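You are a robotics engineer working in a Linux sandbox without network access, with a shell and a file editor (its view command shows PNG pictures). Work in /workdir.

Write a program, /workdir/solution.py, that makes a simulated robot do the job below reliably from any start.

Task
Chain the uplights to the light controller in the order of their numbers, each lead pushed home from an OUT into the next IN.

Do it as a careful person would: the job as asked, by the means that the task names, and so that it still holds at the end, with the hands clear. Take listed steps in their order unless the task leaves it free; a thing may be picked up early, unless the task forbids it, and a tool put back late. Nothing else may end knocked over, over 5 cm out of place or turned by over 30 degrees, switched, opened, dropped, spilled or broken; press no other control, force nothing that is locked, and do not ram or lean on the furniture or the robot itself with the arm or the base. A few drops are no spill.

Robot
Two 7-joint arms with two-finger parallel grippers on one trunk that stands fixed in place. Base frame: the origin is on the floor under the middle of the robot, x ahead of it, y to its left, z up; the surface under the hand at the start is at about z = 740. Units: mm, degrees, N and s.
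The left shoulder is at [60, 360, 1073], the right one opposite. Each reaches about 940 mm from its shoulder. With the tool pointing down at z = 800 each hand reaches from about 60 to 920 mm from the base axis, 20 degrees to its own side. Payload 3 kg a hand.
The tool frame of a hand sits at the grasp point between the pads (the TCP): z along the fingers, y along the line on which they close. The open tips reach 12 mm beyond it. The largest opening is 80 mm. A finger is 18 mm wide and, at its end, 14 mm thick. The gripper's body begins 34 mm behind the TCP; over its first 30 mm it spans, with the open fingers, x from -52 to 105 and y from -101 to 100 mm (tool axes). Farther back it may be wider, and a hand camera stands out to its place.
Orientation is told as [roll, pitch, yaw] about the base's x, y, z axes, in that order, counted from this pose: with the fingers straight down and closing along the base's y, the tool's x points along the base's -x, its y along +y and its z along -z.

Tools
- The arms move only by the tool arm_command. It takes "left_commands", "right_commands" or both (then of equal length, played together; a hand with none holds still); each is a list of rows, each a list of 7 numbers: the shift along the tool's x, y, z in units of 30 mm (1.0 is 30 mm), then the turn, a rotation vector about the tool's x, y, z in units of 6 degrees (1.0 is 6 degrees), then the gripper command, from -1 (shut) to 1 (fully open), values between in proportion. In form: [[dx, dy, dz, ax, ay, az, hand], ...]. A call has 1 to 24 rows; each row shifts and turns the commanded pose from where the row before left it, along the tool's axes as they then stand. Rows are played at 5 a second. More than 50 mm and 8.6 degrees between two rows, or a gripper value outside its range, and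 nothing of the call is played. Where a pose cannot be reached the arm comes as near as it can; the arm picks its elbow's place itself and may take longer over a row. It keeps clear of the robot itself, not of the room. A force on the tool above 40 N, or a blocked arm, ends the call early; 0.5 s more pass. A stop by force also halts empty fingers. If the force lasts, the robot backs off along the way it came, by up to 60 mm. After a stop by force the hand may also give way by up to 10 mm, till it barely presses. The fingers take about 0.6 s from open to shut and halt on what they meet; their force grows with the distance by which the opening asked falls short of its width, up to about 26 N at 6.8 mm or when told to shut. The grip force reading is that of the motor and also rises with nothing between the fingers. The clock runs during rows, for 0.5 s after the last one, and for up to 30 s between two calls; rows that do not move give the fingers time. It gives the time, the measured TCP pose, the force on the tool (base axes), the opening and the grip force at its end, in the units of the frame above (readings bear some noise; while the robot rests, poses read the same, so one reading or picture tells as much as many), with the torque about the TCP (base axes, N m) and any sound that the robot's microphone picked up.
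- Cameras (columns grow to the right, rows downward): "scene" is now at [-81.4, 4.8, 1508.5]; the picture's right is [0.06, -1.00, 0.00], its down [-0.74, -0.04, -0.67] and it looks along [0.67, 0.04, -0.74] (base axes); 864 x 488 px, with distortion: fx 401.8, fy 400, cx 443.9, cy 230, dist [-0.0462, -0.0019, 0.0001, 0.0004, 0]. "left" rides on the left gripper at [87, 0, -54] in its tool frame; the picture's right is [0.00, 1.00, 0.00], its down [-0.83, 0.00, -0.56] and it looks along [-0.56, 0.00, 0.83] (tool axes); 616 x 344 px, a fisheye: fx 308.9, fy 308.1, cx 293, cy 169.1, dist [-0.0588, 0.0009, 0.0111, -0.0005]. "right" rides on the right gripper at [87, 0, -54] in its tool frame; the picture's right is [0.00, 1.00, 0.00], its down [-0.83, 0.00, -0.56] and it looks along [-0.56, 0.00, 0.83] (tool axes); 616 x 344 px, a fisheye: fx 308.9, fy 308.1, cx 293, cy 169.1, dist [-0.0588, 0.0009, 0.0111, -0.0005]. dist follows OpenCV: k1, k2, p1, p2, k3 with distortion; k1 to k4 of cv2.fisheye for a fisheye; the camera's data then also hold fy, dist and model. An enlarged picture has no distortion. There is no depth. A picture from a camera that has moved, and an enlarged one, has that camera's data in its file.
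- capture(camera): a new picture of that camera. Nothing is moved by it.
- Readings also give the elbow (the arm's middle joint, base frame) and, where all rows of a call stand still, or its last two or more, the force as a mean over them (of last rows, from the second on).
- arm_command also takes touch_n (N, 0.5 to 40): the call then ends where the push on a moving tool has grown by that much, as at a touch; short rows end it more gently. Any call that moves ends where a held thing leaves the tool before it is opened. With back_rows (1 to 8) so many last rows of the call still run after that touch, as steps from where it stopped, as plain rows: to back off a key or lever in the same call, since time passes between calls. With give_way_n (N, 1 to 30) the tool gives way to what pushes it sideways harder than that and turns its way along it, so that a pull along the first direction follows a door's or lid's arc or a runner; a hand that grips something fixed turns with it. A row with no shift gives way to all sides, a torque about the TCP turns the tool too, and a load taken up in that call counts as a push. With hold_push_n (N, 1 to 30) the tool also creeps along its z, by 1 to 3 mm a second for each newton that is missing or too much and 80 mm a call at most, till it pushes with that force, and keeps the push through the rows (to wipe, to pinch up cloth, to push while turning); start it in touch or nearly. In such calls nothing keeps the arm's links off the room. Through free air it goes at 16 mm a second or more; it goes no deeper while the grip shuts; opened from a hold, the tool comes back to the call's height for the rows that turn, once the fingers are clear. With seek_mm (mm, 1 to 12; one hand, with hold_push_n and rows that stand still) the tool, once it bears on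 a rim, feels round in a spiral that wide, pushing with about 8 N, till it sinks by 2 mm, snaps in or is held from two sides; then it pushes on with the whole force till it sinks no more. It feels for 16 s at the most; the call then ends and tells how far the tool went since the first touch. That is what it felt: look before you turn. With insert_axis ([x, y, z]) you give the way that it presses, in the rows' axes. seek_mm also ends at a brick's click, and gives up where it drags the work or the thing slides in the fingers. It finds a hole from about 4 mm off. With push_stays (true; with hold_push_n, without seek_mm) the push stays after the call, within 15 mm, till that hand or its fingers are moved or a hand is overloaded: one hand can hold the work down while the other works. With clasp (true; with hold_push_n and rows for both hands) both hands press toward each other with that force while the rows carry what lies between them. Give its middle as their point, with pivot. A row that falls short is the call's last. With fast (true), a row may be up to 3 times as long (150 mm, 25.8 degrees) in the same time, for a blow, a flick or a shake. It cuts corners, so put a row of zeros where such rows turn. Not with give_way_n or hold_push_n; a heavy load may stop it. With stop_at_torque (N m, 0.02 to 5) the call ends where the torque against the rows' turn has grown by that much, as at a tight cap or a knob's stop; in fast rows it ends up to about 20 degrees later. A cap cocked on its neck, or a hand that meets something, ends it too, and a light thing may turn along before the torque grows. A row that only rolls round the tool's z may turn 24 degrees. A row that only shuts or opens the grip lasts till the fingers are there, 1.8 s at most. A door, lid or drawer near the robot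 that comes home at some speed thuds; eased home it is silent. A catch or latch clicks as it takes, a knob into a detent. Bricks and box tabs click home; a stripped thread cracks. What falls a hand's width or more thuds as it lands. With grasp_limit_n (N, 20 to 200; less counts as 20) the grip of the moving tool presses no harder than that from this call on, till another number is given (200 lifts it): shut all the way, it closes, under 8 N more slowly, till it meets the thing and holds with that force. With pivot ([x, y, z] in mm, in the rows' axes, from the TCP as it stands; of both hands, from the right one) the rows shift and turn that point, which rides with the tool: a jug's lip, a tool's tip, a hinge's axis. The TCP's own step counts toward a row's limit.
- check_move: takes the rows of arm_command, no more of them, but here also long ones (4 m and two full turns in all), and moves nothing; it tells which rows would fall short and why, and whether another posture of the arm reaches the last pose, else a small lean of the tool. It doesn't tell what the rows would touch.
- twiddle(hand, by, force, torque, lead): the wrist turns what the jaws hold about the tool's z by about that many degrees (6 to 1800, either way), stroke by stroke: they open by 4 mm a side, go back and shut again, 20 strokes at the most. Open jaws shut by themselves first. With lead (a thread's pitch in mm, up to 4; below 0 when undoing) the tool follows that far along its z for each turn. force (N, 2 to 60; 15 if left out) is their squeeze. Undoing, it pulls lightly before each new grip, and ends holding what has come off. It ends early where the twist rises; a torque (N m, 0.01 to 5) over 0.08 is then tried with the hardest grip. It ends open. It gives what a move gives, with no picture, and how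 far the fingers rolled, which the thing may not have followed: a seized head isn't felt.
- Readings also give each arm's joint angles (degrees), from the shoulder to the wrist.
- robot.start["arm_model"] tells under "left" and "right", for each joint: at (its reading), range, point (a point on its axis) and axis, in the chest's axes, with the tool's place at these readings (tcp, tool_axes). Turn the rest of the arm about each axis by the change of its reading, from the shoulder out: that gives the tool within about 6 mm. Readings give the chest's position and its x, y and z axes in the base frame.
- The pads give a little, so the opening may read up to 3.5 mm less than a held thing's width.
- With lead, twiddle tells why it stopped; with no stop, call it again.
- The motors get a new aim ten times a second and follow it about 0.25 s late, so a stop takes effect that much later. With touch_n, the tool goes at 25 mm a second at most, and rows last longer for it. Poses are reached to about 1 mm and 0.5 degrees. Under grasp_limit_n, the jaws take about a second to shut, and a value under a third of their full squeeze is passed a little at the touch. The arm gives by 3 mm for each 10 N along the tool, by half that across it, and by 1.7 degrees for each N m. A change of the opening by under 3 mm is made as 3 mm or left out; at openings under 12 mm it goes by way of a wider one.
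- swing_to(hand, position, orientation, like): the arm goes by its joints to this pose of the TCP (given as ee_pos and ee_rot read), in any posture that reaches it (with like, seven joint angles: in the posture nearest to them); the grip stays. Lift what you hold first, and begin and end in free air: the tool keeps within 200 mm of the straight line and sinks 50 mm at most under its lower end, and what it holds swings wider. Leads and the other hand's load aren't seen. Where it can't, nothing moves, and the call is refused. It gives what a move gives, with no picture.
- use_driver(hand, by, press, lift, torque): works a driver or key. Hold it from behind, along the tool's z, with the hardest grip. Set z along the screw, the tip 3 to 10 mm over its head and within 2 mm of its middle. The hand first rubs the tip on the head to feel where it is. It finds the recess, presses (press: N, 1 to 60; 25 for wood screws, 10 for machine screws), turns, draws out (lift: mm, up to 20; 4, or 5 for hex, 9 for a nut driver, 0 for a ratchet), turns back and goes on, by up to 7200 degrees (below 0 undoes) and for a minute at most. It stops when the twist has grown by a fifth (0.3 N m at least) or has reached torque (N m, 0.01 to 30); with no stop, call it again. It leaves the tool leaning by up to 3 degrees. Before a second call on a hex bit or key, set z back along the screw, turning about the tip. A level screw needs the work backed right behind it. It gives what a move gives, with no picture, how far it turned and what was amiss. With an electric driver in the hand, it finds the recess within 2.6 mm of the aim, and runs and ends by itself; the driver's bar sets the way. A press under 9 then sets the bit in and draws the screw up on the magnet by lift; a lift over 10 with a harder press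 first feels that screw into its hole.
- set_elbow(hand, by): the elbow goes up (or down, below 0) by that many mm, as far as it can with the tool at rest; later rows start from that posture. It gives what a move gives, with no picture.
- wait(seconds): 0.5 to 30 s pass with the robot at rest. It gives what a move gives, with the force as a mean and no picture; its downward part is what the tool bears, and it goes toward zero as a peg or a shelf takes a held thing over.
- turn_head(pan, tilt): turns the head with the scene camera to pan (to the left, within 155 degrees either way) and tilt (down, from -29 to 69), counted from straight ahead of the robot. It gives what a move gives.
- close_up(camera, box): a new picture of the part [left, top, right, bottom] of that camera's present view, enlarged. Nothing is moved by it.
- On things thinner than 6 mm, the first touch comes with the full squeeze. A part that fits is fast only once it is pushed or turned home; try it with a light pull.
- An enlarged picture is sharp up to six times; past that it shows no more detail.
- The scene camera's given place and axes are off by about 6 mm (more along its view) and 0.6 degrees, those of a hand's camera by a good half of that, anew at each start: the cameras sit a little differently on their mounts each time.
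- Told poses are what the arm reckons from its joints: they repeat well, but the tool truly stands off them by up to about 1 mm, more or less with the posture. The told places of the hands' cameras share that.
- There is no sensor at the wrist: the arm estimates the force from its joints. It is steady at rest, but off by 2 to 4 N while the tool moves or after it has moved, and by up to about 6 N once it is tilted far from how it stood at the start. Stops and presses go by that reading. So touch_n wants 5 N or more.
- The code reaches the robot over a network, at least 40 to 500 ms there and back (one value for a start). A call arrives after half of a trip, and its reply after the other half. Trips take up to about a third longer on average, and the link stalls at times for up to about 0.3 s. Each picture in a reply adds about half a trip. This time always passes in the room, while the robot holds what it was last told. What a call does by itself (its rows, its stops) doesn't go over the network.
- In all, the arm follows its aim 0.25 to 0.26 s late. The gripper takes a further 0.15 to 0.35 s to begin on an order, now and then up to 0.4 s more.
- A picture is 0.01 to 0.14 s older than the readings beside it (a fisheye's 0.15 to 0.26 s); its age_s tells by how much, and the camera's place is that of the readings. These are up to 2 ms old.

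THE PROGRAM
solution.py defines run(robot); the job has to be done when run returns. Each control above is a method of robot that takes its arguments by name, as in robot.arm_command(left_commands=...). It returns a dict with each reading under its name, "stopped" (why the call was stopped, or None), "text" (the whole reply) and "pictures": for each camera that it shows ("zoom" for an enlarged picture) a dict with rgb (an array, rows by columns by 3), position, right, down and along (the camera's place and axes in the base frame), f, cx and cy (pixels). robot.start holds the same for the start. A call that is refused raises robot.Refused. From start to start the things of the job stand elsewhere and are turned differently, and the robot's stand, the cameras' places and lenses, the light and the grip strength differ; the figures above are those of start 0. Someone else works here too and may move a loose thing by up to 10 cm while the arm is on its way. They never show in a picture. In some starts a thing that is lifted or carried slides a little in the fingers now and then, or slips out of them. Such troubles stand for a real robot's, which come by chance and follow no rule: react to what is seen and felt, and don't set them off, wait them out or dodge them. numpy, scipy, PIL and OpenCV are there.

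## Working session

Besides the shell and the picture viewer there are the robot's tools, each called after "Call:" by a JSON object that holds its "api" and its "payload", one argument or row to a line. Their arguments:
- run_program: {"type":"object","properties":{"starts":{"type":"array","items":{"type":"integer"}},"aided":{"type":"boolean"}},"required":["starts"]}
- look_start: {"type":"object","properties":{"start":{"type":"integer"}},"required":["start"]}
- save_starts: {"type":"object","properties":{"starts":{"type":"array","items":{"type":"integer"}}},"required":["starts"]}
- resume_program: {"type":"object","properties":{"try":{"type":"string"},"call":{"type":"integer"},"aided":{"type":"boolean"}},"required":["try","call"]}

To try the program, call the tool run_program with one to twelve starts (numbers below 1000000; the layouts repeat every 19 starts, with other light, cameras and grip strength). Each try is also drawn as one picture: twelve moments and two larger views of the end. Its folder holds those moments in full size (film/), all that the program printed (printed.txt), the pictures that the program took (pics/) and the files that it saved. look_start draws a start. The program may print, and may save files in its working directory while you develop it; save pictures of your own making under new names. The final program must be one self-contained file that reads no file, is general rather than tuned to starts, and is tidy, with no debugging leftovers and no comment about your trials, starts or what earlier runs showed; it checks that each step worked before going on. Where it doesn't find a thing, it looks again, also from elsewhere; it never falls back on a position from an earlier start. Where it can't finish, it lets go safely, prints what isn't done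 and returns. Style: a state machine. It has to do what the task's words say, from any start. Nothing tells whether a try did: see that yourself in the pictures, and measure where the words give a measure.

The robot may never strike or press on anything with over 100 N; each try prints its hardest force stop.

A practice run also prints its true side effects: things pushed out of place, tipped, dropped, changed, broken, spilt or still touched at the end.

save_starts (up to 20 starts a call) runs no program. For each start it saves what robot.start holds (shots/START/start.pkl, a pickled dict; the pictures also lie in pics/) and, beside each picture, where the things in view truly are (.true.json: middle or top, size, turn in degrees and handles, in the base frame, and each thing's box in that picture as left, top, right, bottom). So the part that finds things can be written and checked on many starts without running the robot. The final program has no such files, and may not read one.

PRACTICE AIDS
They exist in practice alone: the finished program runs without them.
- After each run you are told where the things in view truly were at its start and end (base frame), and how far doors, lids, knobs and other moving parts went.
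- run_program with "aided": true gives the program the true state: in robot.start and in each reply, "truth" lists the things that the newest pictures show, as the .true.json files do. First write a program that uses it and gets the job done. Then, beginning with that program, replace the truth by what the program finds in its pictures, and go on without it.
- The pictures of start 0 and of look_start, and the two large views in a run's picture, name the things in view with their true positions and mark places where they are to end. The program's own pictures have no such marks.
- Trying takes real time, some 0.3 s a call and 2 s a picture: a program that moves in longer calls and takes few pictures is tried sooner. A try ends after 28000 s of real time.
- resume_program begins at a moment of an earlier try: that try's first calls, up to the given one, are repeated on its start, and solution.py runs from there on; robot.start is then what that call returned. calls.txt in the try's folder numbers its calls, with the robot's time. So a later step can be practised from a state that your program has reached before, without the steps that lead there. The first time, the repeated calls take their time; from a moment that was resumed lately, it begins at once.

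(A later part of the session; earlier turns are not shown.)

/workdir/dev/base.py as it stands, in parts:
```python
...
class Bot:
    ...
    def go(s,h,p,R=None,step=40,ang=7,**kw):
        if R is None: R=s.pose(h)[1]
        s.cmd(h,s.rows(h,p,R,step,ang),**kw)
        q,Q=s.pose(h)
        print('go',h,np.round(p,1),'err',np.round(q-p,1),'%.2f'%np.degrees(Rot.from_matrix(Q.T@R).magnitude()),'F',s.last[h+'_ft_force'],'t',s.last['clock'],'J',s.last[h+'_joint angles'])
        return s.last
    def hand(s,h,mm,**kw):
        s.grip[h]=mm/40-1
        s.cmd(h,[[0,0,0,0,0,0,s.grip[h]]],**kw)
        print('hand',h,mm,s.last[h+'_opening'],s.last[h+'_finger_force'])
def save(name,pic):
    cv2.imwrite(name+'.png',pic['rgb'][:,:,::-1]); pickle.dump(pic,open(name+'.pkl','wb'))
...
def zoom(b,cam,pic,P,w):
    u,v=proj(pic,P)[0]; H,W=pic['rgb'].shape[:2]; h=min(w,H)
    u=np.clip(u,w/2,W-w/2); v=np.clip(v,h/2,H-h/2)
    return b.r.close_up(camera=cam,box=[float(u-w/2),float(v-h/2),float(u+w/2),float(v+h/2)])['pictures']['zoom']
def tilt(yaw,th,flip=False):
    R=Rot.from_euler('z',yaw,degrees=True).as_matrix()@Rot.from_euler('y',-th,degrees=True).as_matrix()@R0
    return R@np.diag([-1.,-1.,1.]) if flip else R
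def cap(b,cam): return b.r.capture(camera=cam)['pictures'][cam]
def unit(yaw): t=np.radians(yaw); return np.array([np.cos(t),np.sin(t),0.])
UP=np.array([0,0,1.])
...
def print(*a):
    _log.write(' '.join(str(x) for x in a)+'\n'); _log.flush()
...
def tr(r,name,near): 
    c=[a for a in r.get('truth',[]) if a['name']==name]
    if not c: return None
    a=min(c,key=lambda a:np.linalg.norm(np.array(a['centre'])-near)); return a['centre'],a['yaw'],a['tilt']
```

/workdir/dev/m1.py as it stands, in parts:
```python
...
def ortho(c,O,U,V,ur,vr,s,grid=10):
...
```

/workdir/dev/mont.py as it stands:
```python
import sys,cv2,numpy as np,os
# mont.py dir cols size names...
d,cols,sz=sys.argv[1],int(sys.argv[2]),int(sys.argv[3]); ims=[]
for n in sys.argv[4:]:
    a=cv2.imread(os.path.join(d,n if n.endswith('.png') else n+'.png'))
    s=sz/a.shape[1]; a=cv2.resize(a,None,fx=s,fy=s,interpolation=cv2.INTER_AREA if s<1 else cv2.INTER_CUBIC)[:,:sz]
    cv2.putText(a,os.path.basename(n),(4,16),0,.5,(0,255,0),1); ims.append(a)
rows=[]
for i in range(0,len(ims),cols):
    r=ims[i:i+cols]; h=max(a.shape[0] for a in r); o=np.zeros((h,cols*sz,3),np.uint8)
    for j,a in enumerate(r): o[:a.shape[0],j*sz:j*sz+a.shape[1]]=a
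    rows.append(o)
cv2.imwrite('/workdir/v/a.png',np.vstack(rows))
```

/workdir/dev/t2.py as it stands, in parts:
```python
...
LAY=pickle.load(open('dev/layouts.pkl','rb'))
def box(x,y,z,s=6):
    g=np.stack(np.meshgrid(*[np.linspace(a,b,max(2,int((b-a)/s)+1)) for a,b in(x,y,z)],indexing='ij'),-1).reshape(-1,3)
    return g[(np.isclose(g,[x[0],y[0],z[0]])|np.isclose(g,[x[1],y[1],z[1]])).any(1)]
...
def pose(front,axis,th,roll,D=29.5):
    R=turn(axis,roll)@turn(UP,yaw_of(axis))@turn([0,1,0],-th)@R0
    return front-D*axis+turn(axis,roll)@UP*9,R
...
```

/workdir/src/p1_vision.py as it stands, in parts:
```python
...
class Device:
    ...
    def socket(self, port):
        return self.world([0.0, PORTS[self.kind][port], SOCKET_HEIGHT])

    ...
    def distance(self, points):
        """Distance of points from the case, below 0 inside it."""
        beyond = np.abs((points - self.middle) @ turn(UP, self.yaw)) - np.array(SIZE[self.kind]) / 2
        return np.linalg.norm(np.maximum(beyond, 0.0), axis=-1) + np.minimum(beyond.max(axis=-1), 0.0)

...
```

```bash
cd /workdir; grep -E "SUPPORT|STOP" runs/009_start0/log.txt | cut -c1-200; cat > dev/m4.py <<'EOF'
__name__='x'
exec(open('dev/m1.py').read())
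L=lambda n:pickle.load(open(f'runs/009_start0/{n}.pkl','rb'))
o=[]
for k,ax in((0,1),(2,1),(1,0)):
    c=L('h%d'%k); p,R=c['tool']; o.append(ortho(c,p,R[:,ax],R[:,2],(-115,115),(-170,30),2.6,10))
s=cv2.imread('runs/009_start0/s0.png')
cv2.imwrite('v/a.png',np.hstack(o))
EOF
python3 dev/m4.py
```

```text
  STOP stopped in row 10 (left hand): the force on the tool changed by as much as was asked; the commanded pose now lies on the row's line, as far along as the tool got
SUPPORT 28 0 15.0 [-0.2, 0.6, -1.3] [-0.11, -0.08, 0.04] [0.1, -28.3, 0.1]
  STOP stopped in row 13 (left hand): the force on the tool changed by as much as was asked; the commanded pose now lies on the row's line, as far along as the tool got
SUPPORT 0 0 12.3 [-0.8, -2.4, -0.2] [0.14, -0.12, 0.02] [-0.1, 0.0, -0.3]
  STOP stopped in row 18 (left hand): the force on the tool changed by as much as was asked; the commanded pose now lies on the row's line, as far along as the tool got
SUPPORT 28 35 32.0 [-2.5, -0.5, 1.4] [-0.01, -0.12, 0.01] [38.2, -22.2, -16.9]
  STOP stopped in row 18 (left hand): the force on the tool changed by as much as was asked; the commanded pose now lies on the row's line, as far along as the tool got
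SUPPORT 28 -35 32.6 [-1.2, 1.3, -3.0] [-0.25, -0.37, 0.04] [-37.8, -22.6, 17.0]
  STOP stopped in row 16 (left hand): the force on the tool changed by as much as was asked; the commanded pose now lies on the row's line, as far along as the tool got
SUPPORT 28 50 55.2 [-0.2, -0.6, 0.6] [-0.06, 0.0, 0.08] [53.2, -17.4, -22.1]
  STOP stopped in row 16 (left hand): the force on the tool changed by as much as was asked; the commanded pose now lies on the row's line, as far along as the tool got
SUPPORT 28 -50 55.5 [-0.5, -1.7, -0.1] [0.12, -0.17, 0.21] [-53.0, -17.4, 22.0]
  STOP stopped in row 19 (left hand): the force on the tool changed by as much as was asked; the commanded pose now lies on the row's line, as far along as the tool got
SUPPORT 0 60 65.5 [0.7, -0.8, 0.4] [0.05, 0.08, 0.1] [59.8, 0.3, 0.3]
```

View /workdir/v/a.png

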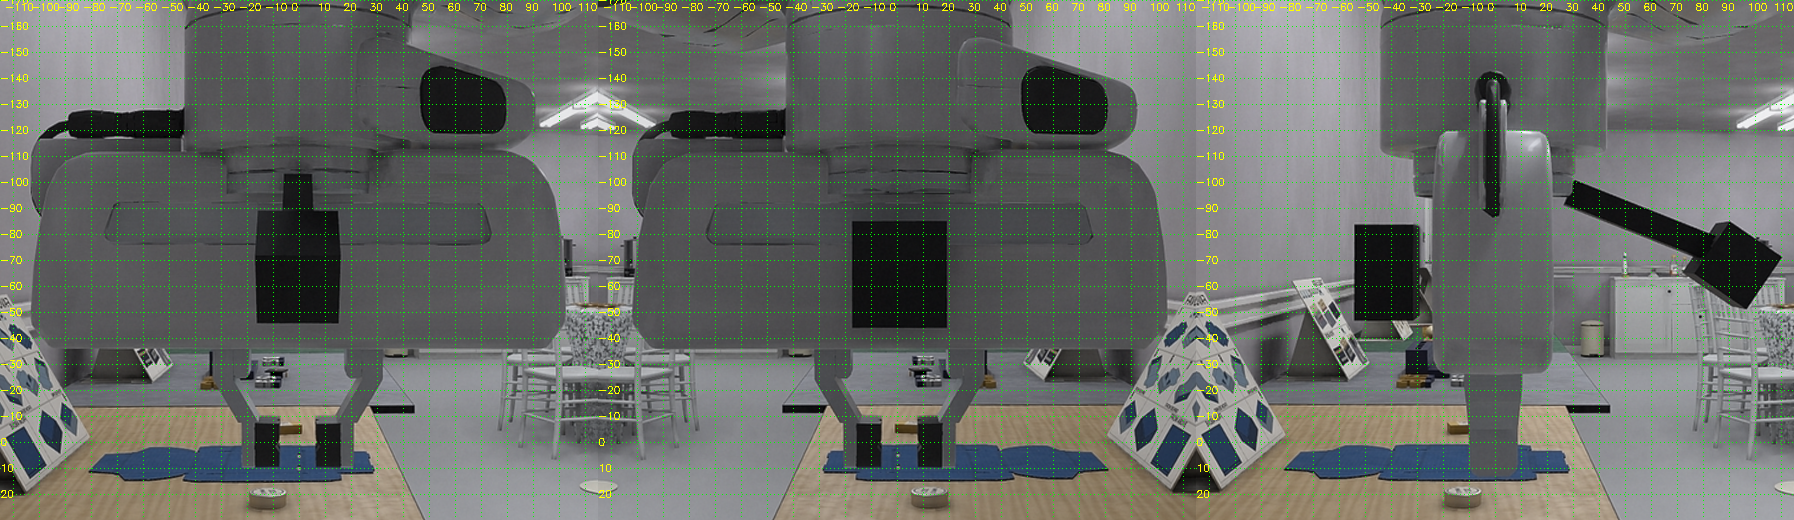

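View /workdir/runs/009_start0/s0.png

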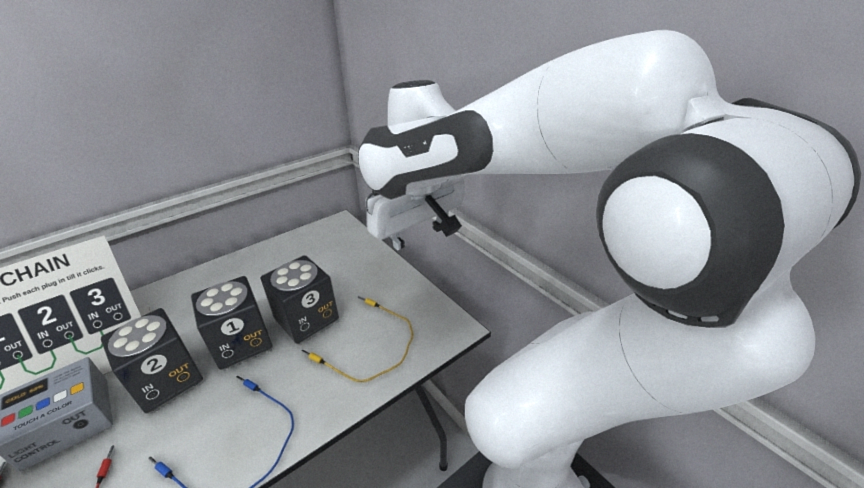

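```bash
cd /workdir
cat > dev/t3.py <<'EOF'
__name__='x'
exec(open('dev/t2.py').read())
parts=[(box((-9,9),(-91,91),(-102,-45),5),10),(box((-50,-30),(-15,15),(-82,-49)),2),(box((87,97),(-6,6),(-74,-62)),10),(box((0,0.1),(0,.1),(-260,-150),20),44)]
H=np.vstack([p for p,r in parts]); Rr=np.concatenate([np.full(len(p),r) for p,r in parts])
for th,Dg in((28,29.5),(28,44),(33,44)):
  print('theta',th,'D',Dg)
  for i,(T,P) in LAY.items():
    if len(T)<4: continue
    D=[Device(*t) for t in T]; line=''
    for k,port in((0,'OUT'),(2,'IN'),(2,'OUT'),(1,'IN'),(1,'OUT'),(3,'IN')):
        res=[]
        for roll in sorted(range(-48,49,3),key=abs):
            p,R=pose(D[k].socket(port),D[k].inward,th,roll,Dg); W=H@R.T+p
            c=min([(d.distance(W)-Rr).min() for d in D if d is not D[k]]+[(W[:,2]-Rr).min()-740]); res.append((c,roll))
        ok=[r for r in res if r[0]>=6]; b=ok[0] if ok else max(res)
        line+=' %4d@%3d'%b if b[1] or b[0]<6 else '    .    '
    if '@' in line: print('%2d'%i,line)
EOF
python3 dev/t3.py
```

```text
theta 28 D 29.5
 1     .        6@  9    .        .        7@ -3    .    
 2     9@-27    .        8@-33    .        .        .    
 3     .        .        .        .        .        6@  9
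 4     .        .        .        .        8@-42    8@ 24
 5     6@-15    5@ 45    8@  3    .        .        .    
 6     7@-36    .        .        .        .        2@ 48
 7     .        .        .        .        .        7@ 27
 8     .        .        .        .        .        9@ 36
 9     .        7@ 39    .        .        .        .    
10     .        8@ 36    .        .        .        .    
11     .        6@ 15    .        .        .       10@ 36
12     .        6@ 36    .        .        .        .    
15     .        .        .        7@  9    5@ 12    6@ 42
18     .        .        .        .        .        8@ 24
theta 28 D 44
 2     .        .        9@-33    .        .        .    
 4     .        .        .        .        .        6@ 21
 5     .        7@ 42    .        .        .        .    
 6     7@-33    .        .        .        .       -3@ 48
 7     .        .        .        .        .        9@ 27
 8     .        .        .        .        .        7@ 33
11     .        .        .        .        .        7@ 33
15     .        .        .        .        .        3@ 45
18     .        .        .        .        .        7@ 21
theta 33 D 44
 2     .        .        8@-33    .        .        .    
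 4     .        .        .        .        .        9@ 24
 5     .        7@ 39    .        .        .        .    
 6     8@-33    .        .        .        .       -6@ 48
 7     .        .        .        .        .        9@ 27
 8     .        .        .        .        .        7@ 33
11     .        .        .        .        .        6@ 33
15     .        .        .        .        .        0@ 45
18     .        .        .        .        .        7@ 21
```

```bash
cd /workdir
cat > dev/e3.py <<'EOF'
def run(robot):
    b=Bot(robot); b.grip['right']=-1
    n=unit(-6); l=unit(84); S=np.array([718,-78,790])-62.5*n-31*l
    R=tilt(-6,30); h='right'
    def st(tag,r):
        p,Q=b.pose(h); F=np.array(r['right_ft_force'])
        print(tag,'at %.1f lat %.1f z %.1f'%((S-p)@n,(p-S)@l,p[2]),'F %.1f %.1f %.1f'%(F@n,F@l,F[2]),r['right_opening'],r['right_finger_force'],tr(r,'blue plug',S),tr(r,'uplight',S+62*n),r.get('heard'),(r['stopped'] or '')[:14])
    def push(mm,step,f):
        p,Q=b.pose(h); k=int(round(mm/step))
        b.last=robot.arm_command(right_commands=[[*map(float,Q.T@n*step/30),0,0,0,b.grip[h]]]*k,touch_n=f); return b.last
    for dy,dz in((1.2,0),(-1.2,0),(2.2,0),(-2.2,0),(3.2,0),(0,2.0)):
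        for _ in range(2): b.go(h,S-62*n+(8.6+dz)*UP+(dy+.3)*l,R,step=10)
        st('start %s %s'%(dy,dz),b.last)
        st('  in',push(26,1.3,9))
        if dz: break
        p,Q=b.pose(h); b.go(h,p-22*n,Q,step=4)
    b.hand(h,22); st('open',b.last)
    p,Q=b.pose(h)
    c=cap(b,'left'); save('b0',zoom(b,'left',c,S-30*n,120))
    f=np.array(tr(b.last,'blue plug',S)[0])+7*n
    b.go(h,f-(32+14)*n+(790+6-f[2])*UP,R,step=6)
    b.hand(h,0); st('shut',b.last)
    c=cap(b,'left'); save('b1',zoom(b,'left',c,S-30*n,120))
    for k in range(3):
        st('push',push(9,1,16))
        if b.last.get('heard') or b.last['stopped']: break
    c=cap(b,'left'); save('b2',zoom(b,'left',c,S-30*n,120))
EOF
cat dev/base.py dev/e3.py > solution.py
```

```text
(no output)
```

Call:
{"api": "resume_program", "payload": {
  "try": "004_start0",
  "call": 20,
  "aided": true
}}

```text
start 0: the program ran to its end; ended at 71 s after 34 calls; force stops 0; side effects: up blue lead b is still touched; up is still touched; picture: runs/010_start0/film.png
truly, at the start (base frame, mm): red lead middle [510.0, 377.0, 743.0]; red plug middle [670.0, 415.0, 747.0], turned -116.0 degrees; red plug middle [577.0, 227.0, 747.0], turned -116.0 degrees; blue lead middle [432.0, -5.0, 743.0]; blue plug middle [507.0, 141.0, 747.0], turned -67.0 degrees; blue plug middle [589.0, -52.0, 747.0], turned -67.0 degrees; yellow lead middle [487.0, -342.0, 743.0]; yellow plug middle [567.0, -198.0, 747.0], turned -69.0 degrees; yellow plug middle [644.0, -393.0, 747.0], turned -69.0 degrees; uplight middle [691.0, -236.0, 819.0], turned -84.0 degrees; uplight middle [713.0, 92.0, 819.0], turned -83.0 degrees; uplight middle [718.0, -78.0, 819.0], turned -96.0 degrees; light controller middle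 [732.0, 290.0, 785.0], turned -90.0 degrees
truly, at the end (base frame, mm): red lead middle [510.0, 377.0, 743.0]; red plug middle [670.0, 415.0, 747.0], turned -116.0 degrees; red plug middle [577.0, 227.0, 747.0], turned -116.0 degrees; blue lead middle [457.0, -11.0, 754.0]; blue plug middle [507.0, 142.0, 748.0], turned -67.0 degrees; blue plug middle [635.0, -101.0, 789.0], turned -96.0 degrees; yellow lead middle [487.0, -342.0, 743.0]; yellow plug middle [567.0, -198.0, 747.0], turned -69.0 degrees; yellow plug middle [644.0, -393.0, 747.0], turned -69.0 degrees; uplight middle [719.0, -78.0, 819.0], turned -95.0 degrees; uplight middle [713.0, 92.0, 819.0], turned -83.0 degrees; uplight middle [691.0, -236.0, 819.0], turned -84.0 degrees; light controller middle [732.0, 290.0, 785.0], turned -90.0 degrees; wiring chart middle [923.0, 302.0, 873.0], turned -92.0 degrees
```

```bash
cd /workdir; grep -v "^go" runs/010_start0/log.txt | cut -c1-200; python3 dev/mont.py runs/010_start0 3 400 b0 b1 b2
```

```text
start 1.2 0 at 62.3 lat 2.2 z 798.3 F 1.2 -1.7 2.5 13.7 26.1 ([611.0, -97.0, 790.0], -96.0, 90) ([718.0, -78.0, 819.0], -96.0, 0) None 
  in at 46.0 lat 1.0 z 797.6 F -0.6 -4.2 2.5 13.7 25.7 ([627.0, -99.0, 789.0], -97.0, 91) ([718.0, -78.0, 819.0], -96.0, 0) None stopped in row
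start -1.2 0 at 62.0 lat -0.7 z 798.7 F 1.0 -1.0 2.0 13.7 26.0 ([611.0, -100.0, 790.0], -96.0, 92) ([718.0, -78.0, 819.0], -96.0, 0) None 
  in at 39.5 lat 0.1 z 798.1 F 0.2 2.0 1.6 13.7 26.1 ([633.0, -101.0, 789.0], -96.0, 91) ([718.0, -78.0, 819.0], -96.0, 0) None stopped in row
start 2.2 0 at 61.7 lat 2.5 z 798.8 F 1.0 1.1 3.4 13.7 26.5 ([612.0, -96.0, 790.0], -96.0, 91) ([718.0, -78.0, 819.0], -96.0, 0) None 
  in at 46.9 lat 1.4 z 798.5 F -0.9 -2.3 1.7 13.8 25.7 ([626.0, -99.0, 790.0], -97.0, 91) ([718.0, -78.0, 819.0], -96.0, 0) None stopped in row
start -2.2 0 at 61.9 lat -1.7 z 798.4 F 1.4 0.9 2.9 13.7 26.2 ([611.0, -101.0, 790.0], -97.0, 90) ([718.0, -78.0, 819.0], -96.0, 0) None 
  in at 57.3 lat -2.4 z 798.4 F 0.9 -1.0 1.2 13.8 26.5 ([616.0, -102.0, 790.0], -97.0, 91) ([718.0, -78.0, 819.0], -96.0, 0) None stopped in row
start 3.2 0 at 61.5 lat 3.8 z 798.2 F 1.9 -2.5 2.6 14.0 26.5 ([612.0, -95.0, 789.0], -97.0, 90) ([718.0, -78.0, 819.0], -96.0, 0) None 
  in at 47.0 lat 2.2 z 799.1 F -0.7 -3.9 2.8 14.0 26.0 ([626.0, -99.0, 790.0], -98.0, 90) ([718.0, -78.0, 819.0], -96.0, 0) None stopped in row
start 0 2.0 at 61.1 lat 0.6 z 800.6 F 1.8 -1.5 3.1 14.0 25.6 ([612.0, -98.0, 791.0], -97.0, 90) ([718.0, -78.0, 819.0], -96.0, 0) None 
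  in at 43.5 lat 0.3 z 800.1 F 5.7 1.5 -2.1 14.0 26.2 ([629.0, -100.0, 791.0], -96.0, 89) ([718.0, -78.0, 819.0], -96.0, 0) None stopped in row
hand right 22 22.0 0.2
open at 43.5 lat 0.3 z 800.1 F 1.8 0.2 -0.5 22.0 0.2 ([629.0, -100.0, 789.0], -96.0, 91) ([718.0, -78.0, 819.0], -96.0, 0) None 
hand right 0 7.6 26.0
shut at 64.0 lat -0.2 z 796.6 F 1.8 -1.4 2.8 7.6 26.0 ([629.0, -100.0, 789.0], -95.0, 91) ([718.0, -78.0, 819.0], -96.0, 0) None 
push at 60.2 lat 0.5 z 796.7 F -12.7 -1.3 4.5 7.4 25.6 ([633.0, -100.0, 789.0], -96.0, 91) ([718.0, -78.0, 819.0], -96.0, 0) None 
push at 57.1 lat -0.1 z 797.1 F -0.3 -3.5 3.3 7.8 25.6 ([635.0, -101.0, 789.0], -96.0, 91) ([719.0, -78.0, 819.0], -95.0, 0) None stopped in row
```

View /workdir/v/a.png

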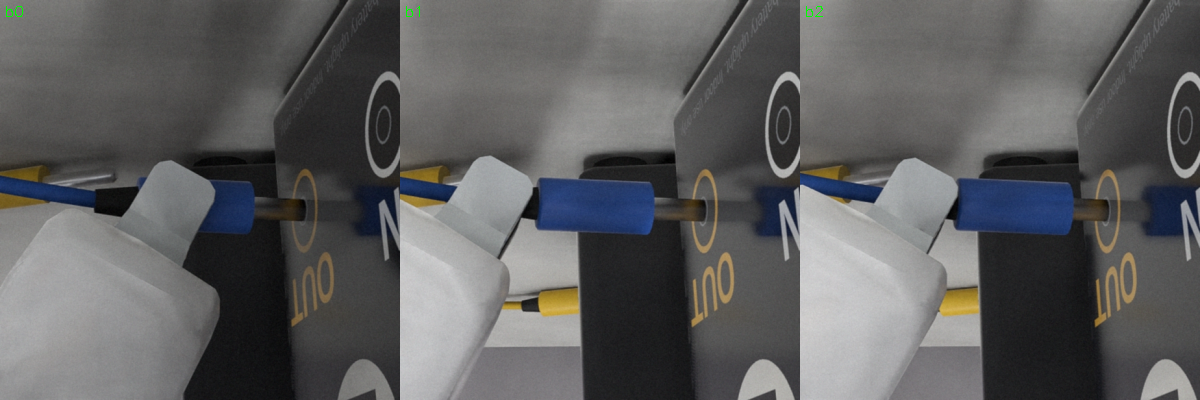

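```bash
cd /workdir && ls -la . dev src runs
```

```text
.:
total 48
drwxr-xr-x  9 agent agent 4096 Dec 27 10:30 .
drwxr-xr-x 22 root  root  4096 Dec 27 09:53 ..
drwxr-xr-x  2 agent agent 4096 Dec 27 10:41 dev
-rw-r--r--  1 agent agent    0 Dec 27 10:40 log.txt
drwxr-xr-x  2 agent agent 4096 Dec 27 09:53 pics
drwxr-xr-x 11 agent agent 4096 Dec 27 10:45 runs
drwxr-xr-x 21 agent agent 4096 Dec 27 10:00 shots
-rw-r--r--  1 agent agent 5248 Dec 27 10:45 solution.py
drwxr-xr-x  2 agent agent 4096 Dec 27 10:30 src
drwxr-xr-x  3 agent agent 4096 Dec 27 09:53 start0
drwxr-xr-x  2 agent agent 4096 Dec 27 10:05 v

dev:
total 84
drwxr-xr-x 2 agent agent  4096 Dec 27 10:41 .
drwxr-xr-x 9 agent agent  4096 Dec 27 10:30 ..
-rw-r--r-- 1 agent agent  3839 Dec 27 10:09 base.py
-rw-r--r-- 1 agent agent  1325 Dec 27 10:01 e1.py
-rw-r--r-- 1 agent agent   963 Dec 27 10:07 e2.py
-rw-r--r-- 1 agent agent  1409 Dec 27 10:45 e3.py
-rw-r--r-- 1 agent agent  1006 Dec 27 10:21 e4.py
-rw-r--r-- 1 agent agent  1308 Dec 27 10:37 e5.py
-rw-r--r-- 1 agent agent  1566 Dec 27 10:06 lay.py
-rw-r--r-- 1 agent agent 13794 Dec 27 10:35 layouts.pkl
-rw-r--r-- 1 agent agent  1414 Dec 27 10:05 m1.py
-rw-r--r-- 1 agent agent   497 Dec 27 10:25 m2.py
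-rw-r--r-- 1 agent agent  3941 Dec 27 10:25 m3.py
-rw-r--r-- 1 agent agent   315 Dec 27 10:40 m4.py
-rw-r--r-- 1 agent agent   677 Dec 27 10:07 mont.py
-rw-r--r-- 1 agent agent  1196 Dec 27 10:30 t1.py
-rw-r--r-- 1 agent agent  2575 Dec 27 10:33 t2.py
-rw-r--r-- 1 agent agent   967 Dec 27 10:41 t3.py

runs:
total 44
drwxr-xr-x 11 agent agent 4096 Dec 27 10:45 .
drwxr-xr-x  9 agent agent 4096 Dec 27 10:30 ..
drwxr-xr-x  4 agent agent 4096 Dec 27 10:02 002_start0
drwxr-xr-x  4 agent agent 4096 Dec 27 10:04 003_start0
drwxr-xr-x  4 agent agent 4096 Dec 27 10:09 004_start0
drwxr-xr-x  4 agent agent 4096 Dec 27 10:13 005_start0
drwxr-xr-x  4 agent agent 4096 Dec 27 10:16 006_start0
drwxr-xr-x  4 agent agent 4096 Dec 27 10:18 007_start0
drwxr-xr-x  4 agent agent 4096 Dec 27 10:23 008_start0
drwxr-xr-x  4 agent agent 4096 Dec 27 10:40 009_start0
drwxr-xr-x  4 agent agent 4096 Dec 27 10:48 010_start0

src:
total 24
drwxr-xr-x 2 agent agent  4096 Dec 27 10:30 .
drwxr-xr-x 9 agent agent  4096 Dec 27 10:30 ..
-rw-r--r-- 1 agent agent 15044 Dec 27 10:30 p1_vision.py
```

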